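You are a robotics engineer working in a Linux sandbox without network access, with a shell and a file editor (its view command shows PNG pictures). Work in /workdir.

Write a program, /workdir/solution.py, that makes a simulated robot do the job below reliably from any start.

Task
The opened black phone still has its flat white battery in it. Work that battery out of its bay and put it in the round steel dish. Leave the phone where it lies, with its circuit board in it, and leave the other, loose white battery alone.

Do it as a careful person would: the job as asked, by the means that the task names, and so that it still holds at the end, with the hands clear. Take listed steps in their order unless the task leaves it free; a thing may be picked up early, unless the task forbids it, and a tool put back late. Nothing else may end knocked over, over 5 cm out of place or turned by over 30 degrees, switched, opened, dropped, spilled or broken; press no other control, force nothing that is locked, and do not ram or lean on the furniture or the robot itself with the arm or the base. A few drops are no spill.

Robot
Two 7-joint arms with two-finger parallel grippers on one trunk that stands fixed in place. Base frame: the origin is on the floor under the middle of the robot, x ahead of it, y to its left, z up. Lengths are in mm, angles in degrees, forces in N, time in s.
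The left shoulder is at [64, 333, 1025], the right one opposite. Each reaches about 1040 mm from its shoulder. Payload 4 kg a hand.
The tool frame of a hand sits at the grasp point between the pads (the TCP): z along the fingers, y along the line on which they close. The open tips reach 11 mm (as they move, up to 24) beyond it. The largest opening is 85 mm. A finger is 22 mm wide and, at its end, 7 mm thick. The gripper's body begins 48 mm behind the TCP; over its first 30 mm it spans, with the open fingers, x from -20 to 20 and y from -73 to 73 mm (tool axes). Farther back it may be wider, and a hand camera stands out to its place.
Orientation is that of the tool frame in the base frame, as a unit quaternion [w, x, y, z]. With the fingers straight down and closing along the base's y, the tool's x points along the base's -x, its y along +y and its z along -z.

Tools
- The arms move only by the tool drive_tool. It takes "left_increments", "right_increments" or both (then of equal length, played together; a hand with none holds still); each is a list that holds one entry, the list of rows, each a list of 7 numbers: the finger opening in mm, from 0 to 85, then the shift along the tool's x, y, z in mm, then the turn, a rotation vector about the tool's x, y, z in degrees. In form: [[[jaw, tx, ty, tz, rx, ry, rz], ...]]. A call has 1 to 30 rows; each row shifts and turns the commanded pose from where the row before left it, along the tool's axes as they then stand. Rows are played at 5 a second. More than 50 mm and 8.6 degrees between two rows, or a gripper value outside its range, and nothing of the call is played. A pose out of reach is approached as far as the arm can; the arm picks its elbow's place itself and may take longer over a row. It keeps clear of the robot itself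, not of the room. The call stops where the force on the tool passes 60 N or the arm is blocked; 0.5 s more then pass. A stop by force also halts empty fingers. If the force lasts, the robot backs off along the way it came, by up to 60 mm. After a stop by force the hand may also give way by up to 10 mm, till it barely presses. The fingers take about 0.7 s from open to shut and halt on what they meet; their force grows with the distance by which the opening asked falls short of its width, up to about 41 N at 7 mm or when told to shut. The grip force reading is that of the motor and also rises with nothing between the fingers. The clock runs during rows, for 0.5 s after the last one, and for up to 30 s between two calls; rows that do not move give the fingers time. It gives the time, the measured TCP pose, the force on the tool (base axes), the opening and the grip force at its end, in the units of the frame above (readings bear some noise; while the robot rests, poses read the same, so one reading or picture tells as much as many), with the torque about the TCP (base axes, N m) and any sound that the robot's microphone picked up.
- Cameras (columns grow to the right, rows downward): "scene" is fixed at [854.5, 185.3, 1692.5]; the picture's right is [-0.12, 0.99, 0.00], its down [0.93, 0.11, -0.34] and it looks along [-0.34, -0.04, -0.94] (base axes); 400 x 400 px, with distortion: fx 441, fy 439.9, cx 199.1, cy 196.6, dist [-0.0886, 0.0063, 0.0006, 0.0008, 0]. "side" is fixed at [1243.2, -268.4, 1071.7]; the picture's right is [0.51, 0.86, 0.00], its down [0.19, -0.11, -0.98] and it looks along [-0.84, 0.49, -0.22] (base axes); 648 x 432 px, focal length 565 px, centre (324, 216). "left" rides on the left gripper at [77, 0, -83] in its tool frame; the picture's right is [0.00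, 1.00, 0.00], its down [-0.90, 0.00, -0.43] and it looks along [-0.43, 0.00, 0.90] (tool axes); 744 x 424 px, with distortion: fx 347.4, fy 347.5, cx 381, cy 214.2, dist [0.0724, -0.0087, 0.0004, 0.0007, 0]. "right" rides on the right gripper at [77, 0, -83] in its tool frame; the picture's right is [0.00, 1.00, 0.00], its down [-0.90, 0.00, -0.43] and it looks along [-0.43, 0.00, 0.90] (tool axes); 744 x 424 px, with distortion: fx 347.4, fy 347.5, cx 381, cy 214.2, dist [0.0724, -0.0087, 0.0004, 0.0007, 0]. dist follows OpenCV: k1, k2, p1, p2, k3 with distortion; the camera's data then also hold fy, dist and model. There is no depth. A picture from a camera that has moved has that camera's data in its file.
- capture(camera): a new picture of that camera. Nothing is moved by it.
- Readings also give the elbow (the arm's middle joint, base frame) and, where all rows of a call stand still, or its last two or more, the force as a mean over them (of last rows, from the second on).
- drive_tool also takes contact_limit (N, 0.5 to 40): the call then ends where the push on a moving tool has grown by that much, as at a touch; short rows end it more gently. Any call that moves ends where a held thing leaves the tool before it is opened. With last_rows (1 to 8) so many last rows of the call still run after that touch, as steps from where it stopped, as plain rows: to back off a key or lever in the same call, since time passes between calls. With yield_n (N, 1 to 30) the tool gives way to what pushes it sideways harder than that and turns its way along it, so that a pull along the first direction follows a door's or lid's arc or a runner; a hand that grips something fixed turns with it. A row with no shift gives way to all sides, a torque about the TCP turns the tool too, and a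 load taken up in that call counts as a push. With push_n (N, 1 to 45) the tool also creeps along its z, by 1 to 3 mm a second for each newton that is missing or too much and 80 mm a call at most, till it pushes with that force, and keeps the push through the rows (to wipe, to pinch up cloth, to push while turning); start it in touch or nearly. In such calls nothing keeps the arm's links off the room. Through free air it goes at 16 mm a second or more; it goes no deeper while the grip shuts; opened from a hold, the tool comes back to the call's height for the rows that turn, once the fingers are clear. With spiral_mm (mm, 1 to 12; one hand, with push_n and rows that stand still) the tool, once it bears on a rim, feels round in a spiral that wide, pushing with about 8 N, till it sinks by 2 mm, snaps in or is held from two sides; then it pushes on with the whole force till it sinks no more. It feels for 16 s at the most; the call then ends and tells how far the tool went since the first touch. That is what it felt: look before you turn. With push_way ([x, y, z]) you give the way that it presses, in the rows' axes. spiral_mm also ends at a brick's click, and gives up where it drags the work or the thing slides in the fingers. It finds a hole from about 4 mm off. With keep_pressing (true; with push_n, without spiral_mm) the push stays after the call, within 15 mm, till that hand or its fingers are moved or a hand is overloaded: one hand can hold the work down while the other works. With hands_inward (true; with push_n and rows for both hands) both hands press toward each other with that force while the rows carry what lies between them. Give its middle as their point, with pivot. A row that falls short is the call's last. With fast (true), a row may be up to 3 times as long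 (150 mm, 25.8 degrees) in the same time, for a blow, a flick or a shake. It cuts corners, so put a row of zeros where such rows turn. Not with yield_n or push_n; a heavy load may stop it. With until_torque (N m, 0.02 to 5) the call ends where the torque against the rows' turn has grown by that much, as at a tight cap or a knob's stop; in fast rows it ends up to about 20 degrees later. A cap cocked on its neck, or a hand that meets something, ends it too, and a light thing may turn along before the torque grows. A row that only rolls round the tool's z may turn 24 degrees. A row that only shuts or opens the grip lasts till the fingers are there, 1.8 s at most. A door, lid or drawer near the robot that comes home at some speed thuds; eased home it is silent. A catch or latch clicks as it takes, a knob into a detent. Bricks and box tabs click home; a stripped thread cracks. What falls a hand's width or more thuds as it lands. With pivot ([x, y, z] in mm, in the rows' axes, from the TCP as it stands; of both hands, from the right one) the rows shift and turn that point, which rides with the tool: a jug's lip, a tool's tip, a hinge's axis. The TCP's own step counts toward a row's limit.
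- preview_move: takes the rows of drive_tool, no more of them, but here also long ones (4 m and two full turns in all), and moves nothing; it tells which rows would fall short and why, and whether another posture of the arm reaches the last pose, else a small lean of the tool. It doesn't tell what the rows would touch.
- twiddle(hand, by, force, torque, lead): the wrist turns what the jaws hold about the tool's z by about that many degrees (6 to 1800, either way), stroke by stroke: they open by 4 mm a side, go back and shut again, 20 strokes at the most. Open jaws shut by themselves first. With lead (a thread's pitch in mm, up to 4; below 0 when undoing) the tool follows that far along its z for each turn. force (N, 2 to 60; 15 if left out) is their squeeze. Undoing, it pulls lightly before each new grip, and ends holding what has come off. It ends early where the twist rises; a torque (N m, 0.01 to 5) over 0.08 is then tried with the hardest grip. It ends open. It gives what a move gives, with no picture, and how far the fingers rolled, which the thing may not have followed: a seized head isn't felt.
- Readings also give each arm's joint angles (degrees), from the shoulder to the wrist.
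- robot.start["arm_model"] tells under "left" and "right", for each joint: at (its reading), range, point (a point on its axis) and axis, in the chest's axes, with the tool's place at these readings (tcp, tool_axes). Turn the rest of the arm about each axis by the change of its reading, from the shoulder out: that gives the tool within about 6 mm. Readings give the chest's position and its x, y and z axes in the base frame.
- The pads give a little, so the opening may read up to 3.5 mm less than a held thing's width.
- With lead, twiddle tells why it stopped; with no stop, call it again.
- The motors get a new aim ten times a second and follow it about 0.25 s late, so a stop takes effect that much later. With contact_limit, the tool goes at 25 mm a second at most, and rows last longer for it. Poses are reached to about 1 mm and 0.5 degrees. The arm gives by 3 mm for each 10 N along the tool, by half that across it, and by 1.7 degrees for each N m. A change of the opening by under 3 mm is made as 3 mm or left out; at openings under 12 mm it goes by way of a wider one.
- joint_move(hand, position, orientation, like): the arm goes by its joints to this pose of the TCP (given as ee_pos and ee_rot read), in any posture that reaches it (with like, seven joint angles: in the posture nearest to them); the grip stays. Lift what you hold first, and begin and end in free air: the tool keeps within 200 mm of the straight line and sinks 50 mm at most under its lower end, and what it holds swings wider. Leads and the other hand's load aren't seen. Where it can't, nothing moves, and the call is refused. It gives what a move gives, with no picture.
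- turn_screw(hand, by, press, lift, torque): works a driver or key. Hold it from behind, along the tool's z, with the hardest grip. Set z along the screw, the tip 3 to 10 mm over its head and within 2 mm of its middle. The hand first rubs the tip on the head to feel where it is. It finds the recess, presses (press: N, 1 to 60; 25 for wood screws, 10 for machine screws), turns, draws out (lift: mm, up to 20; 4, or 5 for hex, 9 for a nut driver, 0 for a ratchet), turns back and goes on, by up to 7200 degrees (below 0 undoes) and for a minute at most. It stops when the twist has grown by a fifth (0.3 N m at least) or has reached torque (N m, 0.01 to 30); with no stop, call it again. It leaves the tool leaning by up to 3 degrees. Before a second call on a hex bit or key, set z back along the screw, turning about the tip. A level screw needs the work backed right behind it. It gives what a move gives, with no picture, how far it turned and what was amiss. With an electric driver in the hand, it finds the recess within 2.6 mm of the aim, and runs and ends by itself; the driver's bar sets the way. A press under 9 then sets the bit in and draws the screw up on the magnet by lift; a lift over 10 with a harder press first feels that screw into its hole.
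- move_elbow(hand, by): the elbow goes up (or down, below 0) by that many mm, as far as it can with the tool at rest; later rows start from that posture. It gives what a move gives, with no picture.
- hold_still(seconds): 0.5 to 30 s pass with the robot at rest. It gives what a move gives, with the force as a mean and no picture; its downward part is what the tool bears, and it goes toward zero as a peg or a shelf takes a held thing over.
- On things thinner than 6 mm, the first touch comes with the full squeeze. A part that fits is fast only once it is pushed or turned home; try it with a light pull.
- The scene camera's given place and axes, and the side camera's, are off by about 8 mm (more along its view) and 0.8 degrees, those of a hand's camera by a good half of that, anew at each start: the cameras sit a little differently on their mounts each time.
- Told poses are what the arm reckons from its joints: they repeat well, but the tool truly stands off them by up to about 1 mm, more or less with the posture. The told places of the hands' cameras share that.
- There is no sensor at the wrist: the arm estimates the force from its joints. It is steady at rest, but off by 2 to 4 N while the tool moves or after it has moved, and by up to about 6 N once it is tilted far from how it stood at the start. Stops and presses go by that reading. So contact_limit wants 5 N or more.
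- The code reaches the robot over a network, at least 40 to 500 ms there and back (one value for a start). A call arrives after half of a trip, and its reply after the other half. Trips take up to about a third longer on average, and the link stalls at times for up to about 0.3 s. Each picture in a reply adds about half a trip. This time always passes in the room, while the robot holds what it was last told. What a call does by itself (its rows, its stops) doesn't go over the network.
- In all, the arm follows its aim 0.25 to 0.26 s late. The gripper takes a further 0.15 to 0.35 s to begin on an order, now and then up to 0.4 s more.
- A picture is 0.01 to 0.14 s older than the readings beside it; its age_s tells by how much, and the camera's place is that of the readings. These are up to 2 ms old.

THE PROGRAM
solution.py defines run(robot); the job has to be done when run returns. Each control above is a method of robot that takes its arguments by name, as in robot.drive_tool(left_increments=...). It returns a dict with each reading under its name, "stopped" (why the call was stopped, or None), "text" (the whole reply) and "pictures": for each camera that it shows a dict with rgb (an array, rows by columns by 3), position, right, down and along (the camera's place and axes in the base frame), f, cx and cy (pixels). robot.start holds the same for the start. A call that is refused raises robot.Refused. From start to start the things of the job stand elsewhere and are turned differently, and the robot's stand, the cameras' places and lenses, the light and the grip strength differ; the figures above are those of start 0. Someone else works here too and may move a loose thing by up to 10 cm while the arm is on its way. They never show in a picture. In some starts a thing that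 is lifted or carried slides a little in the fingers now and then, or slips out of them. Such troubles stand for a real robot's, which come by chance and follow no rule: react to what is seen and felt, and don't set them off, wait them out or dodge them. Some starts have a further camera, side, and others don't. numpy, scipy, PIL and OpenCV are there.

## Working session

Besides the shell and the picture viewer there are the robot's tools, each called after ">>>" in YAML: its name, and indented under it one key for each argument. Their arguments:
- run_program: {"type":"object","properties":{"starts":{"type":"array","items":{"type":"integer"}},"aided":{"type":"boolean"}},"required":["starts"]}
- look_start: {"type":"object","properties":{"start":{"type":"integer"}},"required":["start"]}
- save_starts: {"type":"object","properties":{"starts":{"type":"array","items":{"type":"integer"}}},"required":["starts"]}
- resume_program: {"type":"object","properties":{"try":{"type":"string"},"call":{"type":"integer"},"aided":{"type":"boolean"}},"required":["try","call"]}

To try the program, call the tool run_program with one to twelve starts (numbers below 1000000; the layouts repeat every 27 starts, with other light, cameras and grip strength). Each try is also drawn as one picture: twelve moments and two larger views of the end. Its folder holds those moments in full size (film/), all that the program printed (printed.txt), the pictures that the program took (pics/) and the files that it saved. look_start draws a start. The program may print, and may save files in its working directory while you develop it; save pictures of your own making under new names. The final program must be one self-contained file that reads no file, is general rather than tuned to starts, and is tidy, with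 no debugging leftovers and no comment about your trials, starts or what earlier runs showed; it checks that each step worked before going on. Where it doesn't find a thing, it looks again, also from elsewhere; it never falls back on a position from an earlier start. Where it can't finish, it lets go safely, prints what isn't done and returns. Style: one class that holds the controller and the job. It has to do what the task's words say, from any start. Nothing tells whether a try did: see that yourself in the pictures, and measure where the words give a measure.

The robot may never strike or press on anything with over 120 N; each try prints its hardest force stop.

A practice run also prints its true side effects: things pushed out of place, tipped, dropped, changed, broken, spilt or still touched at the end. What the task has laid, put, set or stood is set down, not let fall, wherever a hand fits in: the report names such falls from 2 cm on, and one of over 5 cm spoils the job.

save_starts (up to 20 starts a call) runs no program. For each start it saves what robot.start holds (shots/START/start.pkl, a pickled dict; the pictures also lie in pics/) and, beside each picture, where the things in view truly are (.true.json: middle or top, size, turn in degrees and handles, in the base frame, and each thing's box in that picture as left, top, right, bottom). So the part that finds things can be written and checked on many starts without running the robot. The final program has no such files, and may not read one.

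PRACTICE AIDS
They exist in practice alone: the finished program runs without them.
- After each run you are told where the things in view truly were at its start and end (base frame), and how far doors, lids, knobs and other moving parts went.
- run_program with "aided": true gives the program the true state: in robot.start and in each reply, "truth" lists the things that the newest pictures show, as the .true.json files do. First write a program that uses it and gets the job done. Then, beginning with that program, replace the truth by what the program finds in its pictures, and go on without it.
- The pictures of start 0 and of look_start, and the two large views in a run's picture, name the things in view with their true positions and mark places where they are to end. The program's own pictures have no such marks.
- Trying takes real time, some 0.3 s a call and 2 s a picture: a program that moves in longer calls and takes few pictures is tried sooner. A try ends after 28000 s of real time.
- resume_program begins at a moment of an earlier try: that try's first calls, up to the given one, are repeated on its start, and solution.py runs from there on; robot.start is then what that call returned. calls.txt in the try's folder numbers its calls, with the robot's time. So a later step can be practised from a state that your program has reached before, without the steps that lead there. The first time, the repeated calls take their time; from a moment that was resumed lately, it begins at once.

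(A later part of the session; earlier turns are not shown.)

```bash
cd /workdir; wc -l dev/job.py; cat dev/job.py | sed -n 1,400p
```

```text
889 dev/job.py
"""Works the battery out of the opened phone and lays it in the steel dish.

Only the upper half of the battery stands proud of the phone's rims, which is too little to carry it by.
So it is first pinched lightly there, raised and laid across the rims, and then taken over its whole
thickness and carried to the dish. Lengths are in mm, angles in degrees and forces in N.
"""
from types import SimpleNamespace

import cv2
import numpy as np
from scipy.optimize import least_squares
from scipy.spatial.transform import Rotation

HANDS = ("left", "right")
UP = np.array([0.0, 0.0, 1.0])
LEVEL = Rotation.identity()

BENCH = np.array([750.0, 0.0, 760.0])  # middle of the working area, on the table top
BENCH_RADIUS = 550.0
BATTERY_WIDTH, BATTERY_THICKNESS = 63.0, 5.0
LABEL_HALF_LENGTH, LABEL_HALF_WIDTH = 39.25, 30.9  # the white part between the two yellow stripes
DARKEST_LABEL = 70  # pixel value
LABEL_HEIGHT = 9.0  # over the table, while the battery is in the phone
BAY_DEPTH = 2.5
DISH_RADIUS, DISH_HEIGHT, DISH_DEPTH = 75.2, 42.0, 28.5

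WRIST_LENGTH, ARM_SPAN = 309.5, 728.0  # TCP to wrist; shoulder to wrist with the elbow still bent
REST = {"left": (450.0, 270.0, 1060.0), "right": (450.0, -380.0, 1060.0)}
CAMERA_PLACE = np.array([77.0, 0.0, -83.0])
CAMERA_AXES = np.array([[0.0, 1.0, 0.0], [-0.9028, 0.0, -0.43], [-0.43, 0.0, 0.9028]])
FINGER_HALF_WIDTH = 11.0
# A finger's visible edges: from, to and number of points, as (tool x, out from the pad, back from the tip).
FINGER_EDGES = [((-6, 0, 0), (7, 0, 0), 12), ((10, 2, 1.8), (10, 6, 1.8), 6),
                ((11, 6.6, 4), (11, 6.6, 35), 16), ((11, 1.5, 4), (11, 1.5, 35), 16),
                ((11, 2.5, 37.4), (11, 6.5, 37.4), 6), ((-11, 0.1, 5), (-11, 0.1, 35), 16)]
FINGER_PROFILE = ([20, 35, 45, 51], [7, 14, 28, 31])  # back from the tip, and the finger's thickness there

JAW_IN_BAY, JAW_CLEAR = 67.0, 71.0  # openings to go down with: on the phone's rims, and anywhere else
JAW_LIGHT, JAW_FIRM, JAW_SHOVE, JAW_PUSH = 62.0, 55.0, 35.0, 14.0
RIM_CLEARANCE = 12.0  # under the carried battery
TOUCH = 6.0  # force that ends a feeling move
ROUNDS = 20  # grips allowed for the whole job


class BatteryJob:
    """The job, the arm control and the picture analysis that it needs."""

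    def __init__(self, robot):
        self.robot = robot
        self.reading = robot.start
        self.aim = {hand: self.pose(hand) for hand in HANDS}
        self.jaw = {hand: 85.0 for hand in HANDS}
        self.mount = {hand: np.zeros(6) for hand in HANDS}
        self.hand = None  # the hand that is over the table
        self.taken_from = None  # where the hand took the battery, as long as it may hold it
        self.carried = False  # whether the battery has been lifted clear of the phone
        self.missed_at = None  # where the fingers last went down without getting hold of it
        self.bay = None  # where the battery lay in the phone
        self.dish = None  # middle of the dish's rim
        self.trail = []  # where the battery is to be looked for, likeliest first

    # ------------------------------------------------------------------ the job

    def run(self):
        try:
            self.work()
            print("The battery lies in the dish.")
        except (RuntimeError, self.robot.Refused) as trouble:
            print(f"Not done: the battery is not known to be in the dish ({trouble}).")
        try:
            self.let_go()
            self.rest(self.hand)
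        except (RuntimeError, self.robot.Refused) as trouble:
            print(f"Not done: the hand could not be drawn clear ({trouble}).")

    def work(self):
        """Takes the step that the battery's place calls for and looks at the outcome, till it lies in the dish."""
        self.find_dish()
        battery = self.find_phone_battery()
        for _ in range(ROUNDS):
            try:
                if battery.housed:
                    self.unseat(battery)
                elif battery.leaning:
                    self.lay_flat(battery)
                elif self.hemmed_in(battery):
                    self.push_clear(battery)
                else:
                    self.deliver(battery)
            except (RuntimeError, self.robot.Refused) as trouble:
                print(f"Trying again: {trouble}.")
                self.let_go()
            battery = self.find_battery_again()
            if self.lies_in_dish(battery):
                return
        raise RuntimeError("too many tries")

    def unseat(self, battery):
        """Raises the battery out of its bay and lays it across the phone's rims, clear of the board."""
        self.bay = battery.centre
        across = battery.yaw + 90
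        across += np.clip(self.fold(self.bearing(self.carrier(), battery.centre) - across), -20, 20)
        self.turn_in_place(battery, across)

    def turn_in_place(self, battery, yaw):
        """Lays the battery down where it is, with its length along the given heading."""
        headings = {hand: [self.heading(hand, battery.centre, line) for line in (battery.yaw, yaw)]
                    for hand in sorted(HANDS, key=lambda hand: hand != self.hand)}
        leans = {hand: self.least_lean(hand, 18, [(battery.centre, heading) for heading in headings[hand]])
                 for hand in headings}
        hand = min(leans, key=leans.get)
        self.take(hand, battery, headings[hand][0], leans[hand])
        place, rotation = self.taken_from
        self.bear(place + 8 * UP, rotation, step=3)
        pivot = place + rotation.apply(self.grip_point(BATTERY_WIDTH))
        turned = self.turn("z", headings[hand][1] - headings[hand][0])
        place, rotation = pivot + turned.apply(place - pivot), turned * rotation
        self.bear(place + 8 * UP, rotation)
        self.bear(place + (BAY_DEPTH * battery.housed + 0.5) * UP, rotation, step=3)
        self.release()

    def lay_flat(self, battery):
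        """Raises a battery that leans on the dish's rim, draws it towards its lower end and lowers it there."""
        heading = self.heading(self.hand, battery.centre, battery.yaw)
        self.take(self.hand, battery, heading, self.least_lean(self.hand, 20, [(battery.centre, heading)]))
        place, rotation = self.taken_from
        downhill = battery.slope.apply(UP) * [1, 1, 0]
        self.bear(place + 12 * UP, rotation, step=4)  # its lower end has to clear the edge of the mat
        self.bear(place + 12 * UP + 38 * downhill / np.linalg.norm(downhill), rotation, step=8)
        self.feel_down(self.fingertips()[2] - BENCH[2] - 2, leeway=10)
        self.release()

    def push_clear(self, battery):
        """Pushes a battery that leaves no room for a finger along its length, away from the phone and the dish."""
        self.missed_at = None
        battery.yaw = self.heading(self.hand, battery.centre, battery.yaw)

        def clearance(way):
            spot = battery.centre + 50 * way * self.ahead(battery.yaw)
            before, after = (np.linalg.norm(point - [self.bay, self.dish], axis=1) for point in (battery.centre, spot))
            fingers_fit = self.room(*self.grip_pose(battery, 45, 60 * way, JAW_PUSH, -4), JAW_PUSH) > -5
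            stays_on_table = spot[0] > self.bay[0] - 60
            return after.prod() * (fingers_fit and stays_on_table and all(after > np.minimum(before, 140)))

        way = max((1, -1), key=clearance)
        if not clearance(way):
            raise RuntimeError("there is no room to push the battery")
        place, rotation = self.grip_pose(battery, 45, 60 * way, JAW_PUSH, 45)
        self.go(place, rotation, jaw=JAW_PUSH)
        self.check_at(place, rotation)
        if self.feel_down(53, leeway=7) < 46:
            raise RuntimeError("the fingers did not get down behind the battery")
        place = self.pose(self.hand)[0] + 2.5 * UP
        self.go(place, rotation)
        self.move(place + 60 * way * self.ahead(battery.yaw), rotation, step=5, contact_limit=2 * TOUCH)
        self.go(self.aim[self.hand][0] + 50 * UP - 10 * way * self.ahead(battery.yaw), rotation)

    def deliver(self, battery):
        """Carries the loose battery just over the dish's rim and sets it down in the middle."""
        hand = self.carrier()
        heading, gate, lean = self.plan_crossing(hand, battery)
        if np.isinf(lean):
            raise RuntimeError("the dish is out of reach")
        lifted = battery.centre + 35 * UP
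        gripping = self.heading(hand, lifted, battery.yaw, np.clip(heading - self.bearing(hand, lifted), -30, 30))
        lean = self.least_lean(hand, lean, [(lifted, gripping)])
        if lean > self.least_lean(hand, 40, [(lifted, self.bearing(hand, lifted)), (self.dish, heading)]) + 8:
            self.turn_in_place(battery, self.bearing(hand, battery.centre))
            return
        battery, lean = self.take(hand, battery, gripping, lean)
        place, rotation = self.taken_from
        in_hand = rotation.inv().apply(battery.centre - place)
        carrying = self.dish[2] + BATTERY_THICKNESS + RIM_CLEARANCE

        def over(spot):
            held = self.tool(heading, lean)
            return np.r_[spot[:2], carrying] - held.apply(in_hand), held

        from_under_rim = -25 * self.ahead(self.course(battery)) * self.beside_dish(battery)
        self.bear(place + (carrying - battery.centre[2]) * UP + from_under_rim, rotation, step=15)
        self.carried = True
        self.bear(*over(gate))
        for spot in self.dish_spots():
            if not self.reaches(hand, *over(spot), slack=4):
                continue
            self.bear(*over(spot))
            if self.see_dish(self.look(), spot, 130):
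                break
        else:
            self.let_go()
            self.find_dish()
            return
        if not self.reaches(hand, *over(self.dish), slack=4):
            heading = self.bearing(hand, self.dish)
        if not self.reaches(hand, *over(self.dish), slack=4):
            raise RuntimeError("the dish is out of reach with this grip")
        self.bear(*over(self.dish))
        self.check_at(*over(self.dish))
        to_floor = carrying - BATTERY_THICKNESS - (self.dish[2] - DISH_DEPTH)
        lowered = self.feel_down(to_floor + 4, leeway=12)
        if not self.holds():
            raise RuntimeError("the battery slipped out over the dish")
        if lowered < to_floor - 15:
            self.bear(*over(self.dish), step=15)
            raise RuntimeError("the battery did not go down into the dish")
        self.release()

    def take(self, hand, battery, heading, lean):
        """Grips the battery across its width. Returns the battery as last seen and the fingers' lean."""
        skew, lean = self.skewed_grip(hand, battery, heading) if np.isinf(lean) else (0, lean)
        self.use(hand)
        battery.yaw = heading + skew
        jaw = JAW_IN_BAY if battery.housed else JAW_CLEAR + abs(skew) / 2
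        lean, setback = self.choose_grip(battery, lean, jaw)
        self.go(*self.grip_pose(battery, lean, setback, jaw, 30, back=25), jaw=jaw)
        for _ in range(3):
            self.go(*self.grip_pose(battery, lean, setback, jaw, 0, back=25), step=15)
            seen = self.see_battery(self.look(), [(battery.centre, battery.slope, 40)])
            if seen is None and self.beside_dish(battery):
                break  # the rim hides one of its ends from here
            if seen is None:
                raise RuntimeError("the battery is no longer where it was")
            seen.housed = battery.housed  # the boards are out of view from this close
            seen.yaw = heading + skew + self.fold(seen.yaw - heading)
            moved, battery = np.linalg.norm(seen.centre - battery.centre), seen
            if moved < 6:
                break
        self.trail, self.missed_at = [battery.centre], battery.centre
        place, rotation = self.grip_pose(battery, lean, setback, jaw, 4)
        self.go(place, rotation, step=10)
        self.check_at(place, rotation)
        lowered = self.feel_down(11.5, leeway=7)
        if lowered < 5:
            raise RuntimeError("the fingers did not get down beside the battery")
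        # The tips travel forward as they close; if they scraped on the rims they would ride up the battery.
        advance = (self.tip_reach(BATTERY_WIDTH) - self.tip_reach(jaw)) * np.cos(np.radians(lean))
        self.go(place + (advance + 0.5 * battery.housed - lowered) * UP, rotation)
        lightly = battery.housed or battery.leaning
        self.grip(JAW_LIGHT if lightly else JAW_FIRM)
        if not self.holds() and self.gap() < BATTERY_WIDTH:
            # Closing further also pushes a battery that lies askew off the thing under it.
            self.grip(JAW_LIGHT - 3.5 if lightly else JAW_SHOVE)
        if not self.holds():
            raise RuntimeError("the fingers did not get hold of the battery")
        if self.gap() > BATTERY_WIDTH + 0.7:
            raise RuntimeError("there is more than the battery between the fingers")
        self.taken_from, self.missed_at = self.pose(hand), None
        return battery, lean

    def bear(self, place, rotation, step=30):
        """Moves the held battery, keeping track of where it would lie if it slipped out."""
        for _ in range(3):
            arrived = self.move(place, rotation, step=step)
            self.trail.insert(0, self.on_table(self.fingertips()))
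            if not self.holds():
                self.taken_from = None
                raise RuntimeError("the battery slipped out")
            if arrived:
                return
        raise RuntimeError("the way of the battery is blocked")

    def release(self):
        """Opens the fingers and draws them back the way they point."""
        self.grip(np.clip(self.gap() + 8, JAW_CLEAR, 85))
        self.taken_from = None
        place, rotation = self.pose(self.hand)
        rise = BENCH[2] + DISH_HEIGHT + 15 - self.fingertips()[2]
        if rise > 0:
            self.go(place + rise * rotation.apply(UP) / rotation.apply(UP)[2], rotation, step=20)

    def let_go(self):
        """Frees the hand; a battery that it holds is set down where it was taken."""
        if self.hand is None:
            return
        if self.taken_from is not None and self.holds():
            place, rotation = self.taken_from
            try:
                self.bear(np.r_[place[:2], max(self.aim[self.hand][0][2], place[2] + 8)], rotation)
            except RuntimeError as trouble:
                print(f"On the way back: {trouble}.")
            if self.holds():
                self.feel_down(self.aim[self.hand][0][2] - place[2] + 5, leeway=12)
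        self.release()

    def lies_in_dish(self, battery):
        """Whether a picture from straight above shows the battery down inside the rim."""
        if self.from_dish(battery) > 150:
            return False
        self.go(*self.view_pose(self.hand, battery.centre, 220), jaw=85)
        view = self.look()
        seen = self.see_battery(view, [(battery.centre, battery.slope, 60)])
        return (seen is not None and self.see_dish(view, seen.centre, 60)
                and self.from_dish(seen) < 35 and seen.centre[2] < self.dish[2] - 15)

    # ------------------------------------------------------------------ finding things

    def find_dish(self):
        for spot in self.search_spots(DISH_HEIGHT, self.dish_guesses):
            if self.see_dish(self.look_at(spot, 280), spot, 200):
                return
        raise RuntimeError("no dish was found")

    def find_phone_battery(self):
        """The battery that sits between a phone's boards; the loose one doesn't."""
        for spot in self.search_spots(LABEL_HEIGHT, self.phone_guesses):
            battery = self.see_battery(self.look_at(spot, 250), [(spot, LEVEL, 160)], housed_only=True)
            if battery is not None:
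                self.trail = [battery.centre]
                return battery
        raise RuntimeError("no phone with a battery in it was found")

    def find_battery_again(self):
        """Looks only near the way that the battery went, so as not to take the other one for it."""
        last, first = self.trail[0], self.trail[-1]
        around = [last + 80 * self.ahead(angle) for angle in (90, 270, 0, 180)]
        for spot in [last, (last + first) / 2, first] + around:
            view = self.look_at(spot, 220, self.hand)
            self.see_dish(view, self.dish, 130)
            battery = self.see_battery(view, self.resting_planes(spot))
            if battery is not None:
                self.trail = [battery.centre]
                return battery
        raise RuntimeError("the battery was not found again")

    def resting_planes(self, spot):
        """Planes near the spot that the battery may lie in: level up to the dish's rim, or leaning on that."""
        for height in (0, 12, 25, 38):
            yield spot + height * UP, LEVEL, 140
        for angle in range(0, 360, 20):
            for tilt in (28, 36, 44):
                slope = self.turn("ZY", [angle, tilt])
                middle = self.dish + DISH_RADIUS * self.ahead(angle) + slope.apply([30, 0, BATTERY_THICKNESS])
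                if np.linalg.norm(middle - spot) < 100:
                    yield middle, slope, 30

    def search_spots(self, height, guesses):
        """Places worth a close look: what the fixed cameras suggest, then all of the table in reach."""
        middle = BENCH + height * UP
        for camera in ("scene", "side"):
            if camera in self.robot.start["pictures"]:
                view = self.robot.capture(camera=camera)["pictures"][camera]
                yield from guesses(view, middle, BENCH_RADIUS, 3.0)
                self.rest(self.hand)
        for x in (-60, 120):
            for y in (350, 120, -110, -340):
                yield middle + [x, y, 0]

    def dish_spots(self):
        """Where to look for the dish with the battery in the hand."""
        known = self.dish
        yield known
        view = self.robot.capture(camera="scene")["pictures"]["scene"]
        yield from self.dish_guesses(view, known, 110, 3.0)[:1]
        for angle in (180, 270, 0):
            yield known + 70 * self.ahead(angle)

    def see_dish(self, view, near, radius):
        """Notes where the dish is, if this picture shows it."""
        for guess in self.dish_guesses(view, np.r_[near[:2], BENCH[2] + DISH_HEIGHT], radius, 2.0):
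            centre, support = self.fit_rim(view, guess)
            if support > 0.45:
                self.dish = centre
                return True
        return False

    def see_battery(self, view, planes, housed_only=False):
        """The battery as this picture shows it best in one of the planes (middle, slope, radius), or None."""
        battery, best = None, 0
        for middle, slope, radius in planes:
            for centre, yaw in self.scan(view, middle, radius, 1.0, self.rate_label, slope):
                angles = (slope * self.turn("z", yaw)).as_euler("ZYX", degrees=True)
                sight = (view["position"] - centre) / np.linalg.norm(view["position"] - centre)
                for nearer in (0, -6, 6):
                    pose, support = self.fit_label(view, np.r_[centre + nearer * sight, angles])
                    housed = not self.carried and self.is_housed(view, pose)
                    if min(support[0], max(support[1:])) > 0.45 and sum(support) > best and housed >= housed_only:
                        best = sum(support)
                        battery = SimpleNamespace(centre=pose[:3], yaw=pose[3], slope=self.turn("ZYX", pose[3:]),
                                                  housed=housed, leaning=np.hypot(*pose[4:]) > 15)
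                if best > 1.9:
                    return battery
        return battery

    def look_at(self, spot, distance, hand=None):
        """A picture of the spot, taken by the given hand if that reaches it, else by the nearer one."""
        if hand is None or np.linalg.norm(spot - self.shoulder(hand)) > 950:
            hand = min(HANDS, key=lambda h: np.linalg.norm(spot - self.shoulder(h)) - 60 * (h == self.hand))
        self.use(hand)
        self.go(*self.view_pose(hand, spot, distance), jaw=85)
        return self.look()

    def look(self):
        """A picture of the hand's camera, with the camera's place corrected by where it sees the fingers."""
        hand = self.hand
        picture = self.robot.capture(camera=hand)["pictures"][hand]
        if self.taken_from is None:
            mount, support = self.fit_mount(picture, self.gap())
            if support > 0.75:
                self.mount[hand] = mount
        return self.mounted(picture, self.mount[hand], *self.pose(hand))
```

```bash
cd /workdir; cat dev/job.py | sed -n 400,900p
```

```text
        return self.mounted(picture, self.mount[hand], *self.pose(hand))

    # ------------------------------------------------------------------ planning

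    def carrier(self):
        """The hand that is nearer to the dish."""
        return min(HANDS, key=lambda hand: np.linalg.norm(self.dish - self.shoulder(hand)))

    def shoulder(self, hand):
        x, y, _ = self.robot.start["arm_model"][hand]["point"][0]
        return np.array([x, y, 0]) + self.robot.start["chest position"]

    def bearing(self, hand, spot):
        x, y, _ = spot - self.shoulder(hand)
        return np.degrees(np.arctan2(y, x))

    def course(self, battery):
        """The heading from the battery to the dish."""
        x, y, _ = self.dish - battery.centre
        return np.degrees(np.arctan2(y, x))

    def heading(self, hand, spot, yaw, bias=0):
        """Of the two headings along a line, the one that points away from the shoulder and keeps the elbow in."""
        bearing, outward = self.bearing(hand, spot), np.sign(self.shoulder(hand)[1])
        bearing += np.clip(bias + outward * np.interp(outward * bearing, [-12, 0], [0, 40]), -40, 40)
        return bearing + self.fold(yaw - bearing)

    def reaches(self, hand, place, rotation, slack=0):
        return np.linalg.norm(place - rotation.apply(WRIST_LENGTH * UP) - self.shoulder(hand)) < ARM_SPAN + slack

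    def least_lean(self, hand, start, grips):
        """The least lean with which the hand gets over all of these (place, heading); infinite if none does."""
        for lean in range(start, 66):
            rotations = [self.tool(heading, lean) for _, heading in grips]
            if all(self.reaches(hand, spot + 14 * UP - rotation.apply(self.grip_point(JAW_CLEAR)), rotation)
                   for (spot, _), rotation in zip(grips, rotations)):
                return lean
        return np.inf

    def skewed_grip(self, hand, battery, heading):
        """A turn off the heading, and a lean, that reach the battery. The closing fingers turn a loose one along."""
        for skew in np.sign(self.bearing(hand, battery.centre) - heading) * np.arange(5, 21, 5):
            lean = self.least_lean(hand, 20, [(battery.centre, heading + skew)])
            if lean < 50 and not battery.housed:
                return skew, lean
        raise RuntimeError("the battery is out of reach")

    def plan_crossing(self, hand, battery):
        """The heading along which to cross the rim, the point before it where that starts, and the lean.

        The battery crosses end first: should it fall there, it can still be gripped by its sides.
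        """
        bearing = self.bearing(hand, self.dish)
        aside = np.clip((self.course(battery) - bearing + 180) % 360 - 180, -110, 110)
        run_up = min(self.from_dish(battery) + 25 * self.beside_dish(battery), 150)
        options = []
        for detour in np.linspace(0, aside, 12):
            heading = bearing + aside - detour
            gate = self.dish - run_up * self.ahead(heading)
            lean = self.least_lean(hand, 20, [(gate, heading), (self.dish, heading)])
            options.append((lean + 0.3 * abs(detour), (heading, gate, lean)))
        return min(options, key=lambda option: option[0])[1]

    def hemmed_in(self, battery):
        """Whether the battery lies flat and off the phone, about where the fingers failed to get hold of it."""
        return (self.missed_at is not None and np.linalg.norm(battery.centre - self.missed_at) < 30
                and np.linalg.norm(battery.centre - self.bay) > 60 and battery.centre[2] < BENCH[2] + 7.5)

    def beside_dish(self, battery):
        return DISH_RADIUS < self.from_dish(battery) < 150 and battery.centre[2] < self.dish[2]

    def from_dish(self, battery):
        return np.linalg.norm((battery.centre - self.dish)[:2])

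    def choose_grip(self, battery, least, jaw):
        """The lean, and how far behind the battery's middle to grip, for the fingers to pass the dish."""
        if not self.beside_dish(battery):
            return least, 0

        def merit(grip):
            pose = self.grip_pose(battery, *grip, jaw, -4)
            return self.reaches(self.hand, *pose, slack=4), min(self.room(*pose, jaw), 4)

        leans = range(least, max(least + 1, 48), 4)
        return max(((lean, setback) for setback in range(0, 37, 6) for lean in leans), key=merit)

    def room(self, place, rotation, jaw):
        """How far the fingers stay outside the dish's flaring wall in this pose."""
        x, side, back = np.mgrid[-1:2, -1:2:2, 0:64:3].reshape(3, -1)
        y = side * (jaw / 2 + np.interp(back, *FINGER_PROFILE))
        points = place + rotation.apply(np.c_[x * FINGER_HALF_WIDTH, y, self.tip_reach(jaw) - back]) - self.dish
        wall = np.interp(points[:, 2], [-36, -8, 3], [DISH_RADIUS - 14, DISH_RADIUS, DISH_RADIUS], right=0)
        return (np.linalg.norm(points[:, :2], axis=1) - wall).min()

    def grip_pose(self, battery, lean, setback, jaw, height, back=0):
        """The pose with the fingers' lowest corners that high over the battery, then drawn back along them."""
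        rotation = self.tool(battery.yaw, lean)
        place = battery.centre - setback * self.ahead(battery.yaw) - rotation.apply(self.grip_point(jaw))
        place[2] = battery.centre[2] + height - rotation.apply([-FINGER_HALF_WIDTH, 0, self.tip_reach(jaw)])[2]
        return place - rotation.apply(back * UP), rotation

    def view_pose(self, hand, spot, distance):
        """The pose in which the hand's camera looks at the spot from as nearly above as the arm reaches."""
        for lean in range(25, 70, 3):
            rotation = self.tool(self.bearing(hand, spot), lean)
            place = spot - rotation.apply(CAMERA_PLACE + distance * CAMERA_AXES[2])
            if self.reaches(hand, place, rotation, slack=-12):
                break
        return place, rotation

    def elbow_up(self, hand, place, rotation):
        """Joint angles for this pose with the elbow up and the wrist unwound."""
        model = self.robot.start["arm_model"][hand]
        goal = place - self.robot.start["chest position"]

        def miss(angles):
            turned, shift = Rotation.identity(), np.zeros(3)
            for point, axis, change in zip(model["point"], model["axis"], angles - model["at"]):
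                point = turned.apply(point) + shift
                joint = Rotation.from_rotvec(turned.apply(axis) * change, degrees=True)
                turned, shift = joint * turned, joint.apply(shift - point) + point
            axes = turned * Rotation.from_matrix(np.transpose(model["tool_axes"]))
            return np.r_[turned.apply(model["tcp"]) + shift - goal, 300 * (axes.inv() * rotation).as_rotvec(),
                         0.05 * angles[2]]

        guess = [self.bearing(hand, place) * model["axis"][0][2], 50, 0, 60, 0, 45, 0]
        return least_squares(miss, guess, bounds=np.transpose(model["range"]), max_nfev=60).x

    @classmethod
    def tool(cls, heading, lean):
        """Fingers down and leaning forward along the heading, with the camera ahead of them."""
        return cls.turn("ZY", [heading, -lean]) * cls.turn("x", 180)

    @classmethod
    def grip_point(cls, jaw):
        """The point of the tool that leaning fingers grip with."""
        return np.array([3 - FINGER_HALF_WIDTH, 0, cls.tip_reach(jaw)])

    @staticmethod
    def tip_reach(jaw):
        """How far the fingertips reach beyond the TCP at this opening."""
        return float(np.interp(jaw, [0, 20, 40, 55, 64, 70, 85], [24.1, 24.0, 22.4, 20.1, 18.3, 16.6, 11.0]))

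    @staticmethod
    def turn(axes, angles):
        return Rotation.from_euler(axes, angles, degrees=True)

    @staticmethod
    def ahead(heading):
        return np.array([np.cos(np.radians(heading)), np.sin(np.radians(heading)), 0])

    @staticmethod
    def fold(angle):
        return (angle + 90) % 180 - 90

    @staticmethod
    def on_table(point):
        return np.r_[point[:2], BENCH[2] + LABEL_HEIGHT]

    # ------------------------------------------------------------------ arm control

    def pose(self, hand):
        w, x, y, z = self.reading[hand + "_ee_rot"]
        return np.array(self.reading[hand + "_ee_pos"]), Rotation.from_quat([x, y, z, w])

    def gap(self):
        return self.reading[self.hand + "_finger_gap"]

    def fingertips(self):
        place, rotation = self.pose(self.hand)
        return place + rotation.apply(self.grip_point(self.gap()))

    def holds(self):
        squeezes = self.reading[self.hand + "_grip_force"] > 0.8 or self.gap() > self.jaw[self.hand] + 0.6
        return squeezes and abs(self.gap() - BATTERY_WIDTH) < 1.5

    def use(self, hand):
        """Makes this the working hand. It swings round in front of the robot, where there is room for that."""
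        if hand == self.hand:
            return
        self.rest(HANDS[hand == "left"])
        place, rotation = self.view_pose(hand, BENCH + [-30, 0.3 * self.shoulder(hand)[1], DISH_HEIGHT], 280)
        x, y, z, w = rotation.as_quat().tolist()
        self.reading = self.robot.joint_move(hand=hand, position=place.tolist(), orientation=[w, x, y, z],
                                             like=self.elbow_up(hand, place, rotation).tolist())
        self.hand = hand
        self.note_aim(hand, place, rotation)

    def rest(self, hand):
        if hand is not None and np.linalg.norm(self.aim[hand][0] - REST[hand]) > 20:
            self.go(np.array(REST[hand]), self.aim[hand][1], hand=hand)

    def grip(self, jaw):
        self.move(*self.aim[self.hand], jaw=float(jaw))

    def feel_down(self, distance, leeway):
        """Goes straight down till something is touched or the distance is used up; returns how far it went.

        A touch more than leeway short of the distance is tried a second time, as the force is only estimated.
        """
        start, rotation = self.aim[self.hand]
        for _ in range(2):
            self.move(start - distance * UP, rotation, step=3, contact_limit=TOUCH)
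            lowered = start[2] - self.pose(self.hand)[0][2]
            if lowered > distance - leeway:
                break
        return lowered

    def check_at(self, place, rotation):
        reached, turned = self.pose(self.hand)
        if np.linalg.norm(reached - place) > 15 or np.degrees((turned.inv() * rotation).magnitude()) > 8:
            raise RuntimeError("the arm fell short of its aim")

    def go(self, place, rotation, **options):
        if not self.move(place, rotation, **options):
            raise RuntimeError(f"the arm was stopped: {self.reading['stopped']}")

    def move(self, place, rotation, jaw=None, step=40, hand=None, **limits):
        """Moves the tool along a straight line. Tells whether it got there without a stop."""
        hand = hand or self.hand
        self.jaw[hand] = self.jaw[hand] if jaw is None else jaw
        start, before = self.aim[hand]
        swing = (before.inv() * rotation).as_rotvec(degrees=True)
        if 180 < abs(rotation.as_euler("ZYX", degrees=True)[0] - before.as_euler("ZYX", degrees=True)[0]) < 270:
            swing *= 1 - 360 / np.linalg.norm(swing)  # the short way round would wind the wrist to its stop
        count = int(np.ceil(max(np.linalg.norm(place - start) / step, np.linalg.norm(swing) / 8, 1)))
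        rows = []
        for index in range(count):
            axes = before * Rotation.from_rotvec(swing * index / count, degrees=True)
            rows.append(np.r_[self.jaw[hand], axes.inv().apply(place - start) / count, swing / count].tolist())
        rows.append([self.jaw[hand], 0, 0, 0, 0, 0, 0])
        for first in range(0, len(rows), 30):
            self.reading = self.robot.drive_tool(**{hand + "_increments": [rows[first:first + 30]]}, **limits)
            if self.reading["stopped"]:
                break
        self.note_aim(hand, place, rotation, pressing=bool(limits))
        return not self.reading["stopped"]

    def note_aim(self, hand, place, rotation, pressing=False):
        """Rows count from the commanded pose, which is the measured one where the tool did not arrive."""
        reached, turned = self.pose(hand)
        astray = np.linalg.norm(reached - place) > 2.5 or np.degrees((turned.inv() * rotation).magnitude()) > 1.2
        cut_short = self.reading["stopped"] or "out of reach" in self.reading["text"]
        self.aim[hand] = (reached, turned) if cut_short or (astray and not pressing) else (place, rotation)

    # ------------------------------------------------------------------ picture analysis

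    @classmethod
    def phone_guesses(cls, view, middle, radius, cell):
        return [centre for centre, _ in cls.scan(view, middle, radius, cell, cls.rate_phone)][:2]

    @classmethod
    def dish_guesses(cls, view, middle, radius, cell):
        """Middles of grey discs of the dish's size on a coloured ground, best first."""
        rgb, seen, points = cls.plan_view(view, middle, radius + DISH_RADIUS + 20, cell)
        ticks = np.arange(-int(95 / cell), int(95 / cell) + 1) * cell
        beyond = np.hypot(*np.meshgrid(ticks, ticks)) - DISH_RADIUS

        def grey_and_seen(mask):
            grey, share = (cv2.filter2D(layer, -1, (mask / mask.sum()).astype(np.float32),
                                        borderType=cv2.BORDER_CONSTANT) for layer in (cls.greyish(rgb) * seen, seen))
            return grey / (share + 1e-3), share

        (disc, disc_seen), (ring, ring_seen) = grey_and_seen(beyond < -4), grey_and_seen((beyond > 3) & (beyond < 18))
        score = (2 * disc - 1 - ring) * ring_seen * (disc_seen > 0.4)
        score *= np.linalg.norm(points - middle, axis=-1) < radius
        return [points[peak] for peak in cls.peaks(score, 2, 80 / cell)]

    @classmethod
    def scan(cls, view, middle, radius, cell, rate, slope=LEVEL):
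        """Slides and turns a pattern of boxes over a plane; gives the best rated (place, yaw)."""
        rgb, seen, points = cls.plan_view(view, middle, radius + 70, cell, slope)
        white = cls.whiteness(rgb)
        layers = np.dstack([white, white ** 2, cls.yellowness(rgb), cls.greyish(rgb)])
        size = len(rgb)
        best, yaws = np.zeros((size, size), np.float32), np.zeros((size, size))
        for yaw in range(0, 180, 3):
            warp = cv2.getRotationMatrix2D((size // 2, size // 2), yaw, 1)
            turned, shown = (cv2.warpAffine(image, warp, (size, size)) for image in (layers, seen))

            def boxes(length, width, along=0, across=0, image=turned):
                """The layers' means over the box in the middle, or over a pair of boxes on both sides of it."""
                mean = cv2.blur(image, (int(length / cell) // 2 * 2 + 1, int(width / cell) // 2 * 2 + 1))
                mean = np.moveaxis(np.atleast_3d(mean), 2, 0)
                shift = np.round(np.array([across, along]) / cell).astype(int)
                return [np.roll(mean, side * shift, (1, 2)) for side in (-1, 1)] if shift.any() else mean

            score = rate(boxes) * (boxes(86, 64, image=shown)[0] > 0.97)
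            score = cv2.warpAffine(score, warp, (size, size), flags=cv2.INTER_LINEAR | cv2.WARP_INVERSE_MAP)
            yaws[score > best] = yaw
            best = np.maximum(best, score)
        best *= np.linalg.norm(points - middle, axis=-1) < radius
        return [(points[peak], yaws[peak]) for peak in cls.peaks(best, 4, 50 / cell)]

    @staticmethod
    def rate_label(boxes):
        """An even white field between two yellow stripes."""
        white, square, yellow, grey = boxes(72, 56)
        score = np.minimum(*[(white - end[0]) / 2 + 2 * (end[2] - yellow) for end in boxes(2, 62, along=41)])
        score += sum(np.clip(white - side[0], -20, 0.6 * white) for side in boxes(76, 4, across=35)) / 4
        score -= 2 * np.sqrt(np.maximum(square - white ** 2, 0))
        return score * grey ** 2 / (white + 40)

    @staticmethod
    def rate_phone(boxes):
        """A white field between two dark boards, with a coloured ground along both sides."""
        white, _, _, grey = boxes(72, 56)
        boards = np.minimum(*[np.maximum(white - end[0], 0) * end[3] for end in boxes(18, 56, along=54)])
        return grey * boards / (white + 40) * np.minimum(*[1 - side[3] for side in boxes(110, 12, across=48)])

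    @classmethod
    def is_housed(cls, view, pose):
        """Whether the phone's dark boards lie beyond both ends of the battery."""
        def colour(start, end):
            patch = np.mgrid[start:end:8j, -24:24:16j, 0:1].reshape(3, -1).T
            pixels = cls.project(view, pose[:3] + cls.turn("z", pose[3]).apply(patch))
            pixels = pixels[cls.in_picture(view, pixels, 1)]
            return np.median(cls.sample(view["rgb"], pixels[None])[0], axis=0) if len(pixels) > 40 else None

        white = cls.whiteness(colour(-30, 30))
        return all(end is not None and end.max() < 0.75 * white and cls.greyness(end) > 0.4
                   for end in (colour(48, 62), colour(-62, -48)))

    @classmethod
    def fit_label(cls, view, guess):
        """The label's pose (x, y, z, yaw, pitch, roll), and how well stripes, sides and stripe ends match."""
        length, width = LABEL_HALF_LENGTH, LABEL_HALF_WIDTH
        in_stripes = np.outer([-1, 1], np.linspace(40.3, 41.7, 5)).ravel()
        marks = []
        for side in (-1, 1):
            marks += [(side * length, v, 0, 0, side, 0, 0) for v in np.linspace(-28, 28, 16)]
            marks += [(u, side * width, 0, -side, 0, 0, 1) for u in np.linspace(-36, 36, 12)]
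            marks += [(u, side * width, 0, -side, 0, 0, 2) for u in in_stripes]
        points, tangents, kinds = np.split(np.array(marks), [3, 6], axis=1)
        inside = cls.project(view, guess[:3] + cls.turn("ZYX", guess[3:]).apply(0.7 * points))
        white = np.median(cls.whiteness(cls.sample(view["rgb"], inside[None])))
        if white < DARKEST_LABEL:
            return guess, [0, 0, 0]

        def outline(pose):
            rotation = cls.turn("ZYX", pose[3:])
            return cls.edge_pixels(view, pose[:3] + rotation.apply(points), rotation.apply(tangents))

        def strength(inner, outer):
            whiter, yellower = (shade(inner) - shade(outer) for shade in (cls.whiteness, cls.yellowness))
            return np.choose(kinds.astype(int), [-yellower, 0.6 * whiter, 1.5 * yellower]) / (0.25 * white + 1)

        scale = view["f"] / np.linalg.norm(guess[:3] - view["position"])
        pose, support = cls.fit_edges(view, outline, strength, guess, [9, 9, 4, 9, 1.5, 1.5],
                                      (4 * scale, 2.5 * scale, 2.5, 2.5))
        return pose, [support[kinds[:, 0] == kind].mean() for kind in range(3)]

    @classmethod
    def fit_rim(cls, view, centre):
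        """The middle of the dish's rim, and the share of the rim that the picture bears out."""
        radial = cls.turn("z", np.arange(0, 360, 4)[:, None]).apply([1, 0, 0])
        scale = view["f"] / np.linalg.norm(centre - view["position"])
        centre, support = cls.fit_edges(
            view, lambda middle: cls.edge_pixels(view, middle + DISH_RADIUS * radial, np.cross(UP, radial)),
            lambda inner, outer: (cls.greyness(inner) - cls.greyness(outer)) / 0.12,
            centre, [20, 20, 1], (8 * scale, 4 * scale, 3))
        return centre, support.mean()

    @classmethod
    def fit_mount(cls, picture, gap):
        """How the camera sits off its nominal place (shift, turn), judged by the fingers' edges."""
        points, tangents = [], []
        for side in (-1, 1):
            for start, end, count in FINGER_EDGES:
                edge = (np.linspace(start, end, count) + [0, gap / 2, -cls.tip_reach(gap)]) * [1, side, -1]
                points += list(edge)
                tangents += [edge[1] - edge[0]] * count
        points, tangents = np.array(points), np.array(tangents)

        def outline(mount):
            return cls.edge_pixels(cls.mounted(picture, mount), points, tangents)

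        def strength(inner, outer):
            return np.linalg.norm(np.sqrt(outer) - np.sqrt(inner), axis=-1) / 0.6

        shifts = np.mgrid[-10:11, -10:11, -20:21:2].reshape(3, -1).T @ CAMERA_AXES
        pixels = cls.project(cls.mounted(picture, np.zeros(6)), points - shifts[:, None])
        normals = outline(np.zeros(6))[1]
        image = cv2.GaussianBlur(picture["rgb"].astype(np.float32), (0, 0), 1.3)
        score = np.sqrt(strength(cls.sample(image, pixels - normals), cls.sample(image, pixels + normals))).mean(1)
        mount, support = cls.fit_edges(picture, outline, strength, np.r_[shifts[score.argmax()], 0, 0, 0],
                                       [9, 9, 9, 0.4, 0.4, 0.4], (4, 2.5, 2))
        return mount, support.mean()

    @classmethod
    def fit_edges(cls, view, outline, strength, guess, slack, spans):
        """Draws an outline to the strongest edges within each span (pixels) in turn.

        Returns the outline's values and, for each of its points, how well it lies on an edge (0 to 1).
        """
        image = cv2.GaussianBlur(view["rgb"].astype(np.float32), (0, 0), 0.8)
        fit = np.array(guess, float)
        for span in spans:
            pixels, normals = outline(fit)
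            offsets = np.arange(-span, span + 0.01, 0.25)
            power = strength(*(cls.sample(image, pixels[:, None] + (offsets[:, None] + step) * normals[:, None])
                               for step in (-0.8, 0.8)))
            top = power.argmax(1)
            found = pixels + offsets[top, None] * normals
            weight = np.clip(power.max(1), 0, 1) * (top > 0) * (top < len(offsets) - 1)
            weight *= cls.in_picture(view, pixels, span + 1)

            def misses(values):
                return ((outline(values)[0] - found) * normals).sum(1)

            fit = least_squares(lambda values: np.r_[weight * misses(values), (values - guess) / slack], fit,
                                loss="cauchy", f_scale=0.7).x
        return fit, weight * (abs(misses(fit)) < 1.5)

    @classmethod
    def edge_pixels(cls, view, points, tangents):
        """Where edge points fall in the picture, and the edges' normals there."""
        pixels = cls.project(view, points)
        step = cls.project(view, points + tangents) - pixels
        return pixels, step[:, ::-1] * [-1, 1] / (np.linalg.norm(step, axis=1)[:, None] + 1e-9)

    @classmethod
    def plan_view(cls, view, middle, radius, cell, slope=LEVEL):
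        """The picture redrawn on a plane through middle: colours, what is in view, and the points."""
        ticks = np.arange(-round(radius / cell), round(radius / cell) + 1) * cell
        x, y = np.meshgrid(ticks, ticks)
        points = middle + np.stack([x, y, 0 * x], -1) @ slope.as_matrix().T
        pixels = cls.project(view, points)
        blur = max(0.5, 0.4 * cell * view["f"] / np.linalg.norm(middle - view["position"]))
        rgb = cls.sample(cv2.GaussianBlur(view["rgb"].astype(np.float32), (0, 0), blur), pixels)
        return rgb, cls.in_picture(view, pixels, 0).astype(np.float32), points

    @staticmethod
    def mounted(picture, mount, place=(0, 0, 0), rotation=LEVEL):
        """The picture with the place and axes of a camera that sits on the tool as mount says."""
        right, down, along = (rotation * Rotation.from_rotvec(mount[3:], degrees=True)).apply(CAMERA_AXES)
        position = place + rotation.apply(CAMERA_PLACE + mount[:3])
        return dict(picture, position=position, right=right, down=down, along=along)

    @staticmethod
    def project(view, points):
        """The pixels of points; those far outside the lens's field get a pixel off the picture."""
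        rays = (points - view["position"]) @ np.transpose([view["right"], view["down"], view["along"]])
        x, y = (rays[..., axis] / np.maximum(rays[..., 2], 1e-3) for axis in (0, 1))
        k1, k2, p1, p2, k3 = view.get("dist", [0] * 5)
        square = np.minimum(x * x + y * y, 1.7)
        gain = 1 + square * (k1 + square * (k2 + square * k3))
        u = x * gain + 2 * p1 * x * y + p2 * (square + 2 * x * x)
        v = y * gain + 2 * p2 * x * y + p1 * (square + 2 * y * y)
        pixels = np.stack([view["f"] * u + view["cx"], view.get("fy", view["f"]) * v + view["cy"]], -1)
        return np.where(square[..., None] < 1.7, pixels, -9.0)

    @staticmethod
    def in_picture(view, pixels, margin):
        return ((pixels >= margin) & (pixels <= np.array(view["rgb"].shape[1::-1]) - 1 - margin)).all(-1)

    @staticmethod
    def sample(image, pixels):
        pixels = pixels.astype(np.float32)
        return cv2.remap(image, pixels[..., 0], pixels[..., 1], cv2.INTER_LINEAR)

    @staticmethod
    def peaks(score, count, spacing):
        score = score.astype(np.float32)
        for _ in range(count):
            row, column = np.unravel_index(score.argmax(), score.shape)
            if score[row, column] < 0.1:
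                return
            yield row, column
            cv2.circle(score, (int(column), int(row)), int(spacing), 0, -1)

    @staticmethod
    def whiteness(rgb):
        return np.minimum(np.minimum(rgb[..., 0], rgb[..., 1]), rgb[..., 2])

    @staticmethod
    def yellowness(rgb):
        return np.maximum(np.minimum(rgb[..., 0], rgb[..., 1]) - rgb[..., 2], 0)

    @classmethod
    def greyness(cls, rgb):
        return cls.whiteness(rgb) / (np.maximum(np.maximum(rgb[..., 0], rgb[..., 1]), rgb[..., 2]) + 4)

    @classmethod
    def greyish(cls, rgb):
        return np.clip((cls.greyness(rgb) - 0.4) / 0.25, 0, 1)


def run(robot):
    BatteryJob(robot).run()
```

```bash
cd /workdir; cat dev/wrap.py; cat dev/t_res.py; cat dev/rnd.py; ls runs | tail -20; cat dev/sl.sh; cat dev/inj.sh
```

```text
import sys as _sys, traceback as _tb
np.set_printoptions(suppress=True,precision=1,linewidth=250)
def log(*a):
    with open('log.txt','a') as f: print(*a,file=f)
class Spy:
    def __init__(s,r): s.r=r;s.start=r.start;s.Refused=r.Refused;s.n=0
    def __getattr__(s,name):
        def call(**kw):
            s.n+=1;who='>'.join([f.name for f in _tb.extract_stack()[:-1] if f.name not in('run','work','move','<module>','call','go','w','<genexpr>')][-3:])
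            try: L=getattr(s.r,name)(**kw)
            except s.Refused as e: log(s.n,who,'REFUSED',e);raise
            if name=='capture':
                log(s.n,who,'cap',kw['camera'],[(t['name'][-7:],t['centre'],t['yaw'],t['tilt']) for t in L.get('truth',[]) if t['name'] in('phone battery','opened phone','steel parts dish')] or '');return L
            h=kw.get('hand') or [k[:-11] for k in kw if k.endswith('_increments')][0]
            extra=[l[:140] for l in L['text'].split('\n') if not l.startswith(('left_','right_','chest','time','stopped')) and 'joints allow' not in l]
            log(s.n,who,h[0],'t',L['time'],L[h+'_ee_pos'],'F',L[h+'_contact_force'],'gap',L[h+'_finger_gap'],L[h+'_grip_force'],'q',np.round(L[h+'_joint angles']).astype(int).tolist()+['elbow',round(L[h+'_elbow'][1])],(L['stopped'] or '')[:70],extra or '')
            return L
        return call
def _spy(name):
    f=getattr(BatteryJob,name)
    def w(*a,**k):
        r=f(*a[1:],**k);log('     ',name,r[0],np.round(r[1],2).tolist()) if isinstance(r,tuple) else log('     ',name,r);return r
    setattr(BatteryJob,name,w)
for _n in('fit_rim',): _spy(_n)
def _spy2(name):
    f=getattr(BatteryJob,name)
    def w(*a,**k):
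        r=f(*a,**k);log('     ',name,(r.centre,r.slope.as_euler('ZYX',degrees=True),r.housed) if isinstance(r,SimpleNamespace) else r);return r
    setattr(BatteryJob,name,w)
_spy2('see_battery');_spy2('choose_grip');_spy2('plan_crossing')
_print=print
def print(*a):
    _print(*a)
    log('PRINT',*a)
def log(*a):
    with open('log.txt','a') as f: _print(*a,file=f)
def run(robot):
    BatteryJob(Spy(robot)).run()
_na=BatteryJob.note_aim
def note_aim(s,hand,place,rotation,pressing=False):
    _na(s,hand,place,rotation,pressing)
    if s.aim[hand][0] is not place and not s.reading['stopped']: log('      RESYNC',s.aim[hand][0]-place,round(np.degrees((s.aim[hand][1].inv()*rotation).magnitude()),1))
BatteryJob.note_aim=note_aim

def _work(s):
    s.hand='left';s.carried=True;s.jaw['left']=85.;s.bay=np.array(BAY)
    s.dish=np.array(DISH);s.trail=[np.array(AT)]
_fd=BatteryJob.find_dish
def find_dish(s):
    if s.dish is None: _work(s)
    else: _fd(s)
BatteryJob.find_dish=find_dish
BatteryJob.find_phone_battery=BatteryJob.find_battery_again

_bear=BatteryJob.bear
_rng=np.random.default_rng();BUDGET=[7]
def bear(s,place,rotation,step=30):
    p0,R0=s.aim[s.hand];who=_tb.extract_stack()[-2].name
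    far=np.linalg.norm((place-p0)[:2]);turn=np.degrees((R0.inv()*rotation).magnitude())
    pr=0.55 if who=='deliver' and far>25 else 0.3 if turn>20 else 0.1 if who=='deliver' else 0
    if BUDGET[0] and _rng.random()<pr:
        BUDGET[0]-=1;f=_rng.random()*(0.55 if np.linalg.norm((place-s.dish)[:2])<60 else 0.9)
        p,R=p0+f*(place-p0),R0*Rotation.from_rotvec(f*(R0.inv()*rotation).as_rotvec())
        j=s.jaw[s.hand];s.move(p,R,step=step);s.move(place,rotation,step=step,jaw=75);s.grip(j);log('INJECT',who,p)
    return _bear(s,place,rotation,step)
BatteryJob.bear=bear
ROUNDS=26
def print(*a):
    if not a[0].startswith('Trying again: the battery slipped out.'): _print(*a)
    log('PRINT',*a)
043_start51
043_start52
043_start53
043_start59
043_start64
043_start86
044_start48
045_start54
045_start56
045_start57
045_start58
045_start60
045_start61
045_start62
045_start65
045_start67
045_start68
045_start71
045_start75
046_start65
#!/bin/bash
# show log lines compactly
sed -e 's/ q \[[^]]*\]//' -e "s/, ('ts dish.*//" -e 's/_run_code>//' -e 's/stopped in row/STOP/' "$1" | cut -c1-170
#!/bin/bash
for d in "$@"; do echo == $d; grep -E "INJECT|choose_grip|PRINT|find_battery_again>look_at>look|see_battery None" $d/log.txt | sed -e "s/.*look cap \w* //" -e "s/, ('d phone.*//" -e "s/'battery', //" -e "s/'ts dish', //" -e 's/\.0\b//g' | grep -v "slipped out" | cut -c1-120 | uniq -c | sed 's/^ *1 //'; echo "max elbow y:" $(grep " l t " $d/log.txt | grep -o "'elbow', [-0-9]*" | cut -d' ' -f2 | sort -n | tail -1); done
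```

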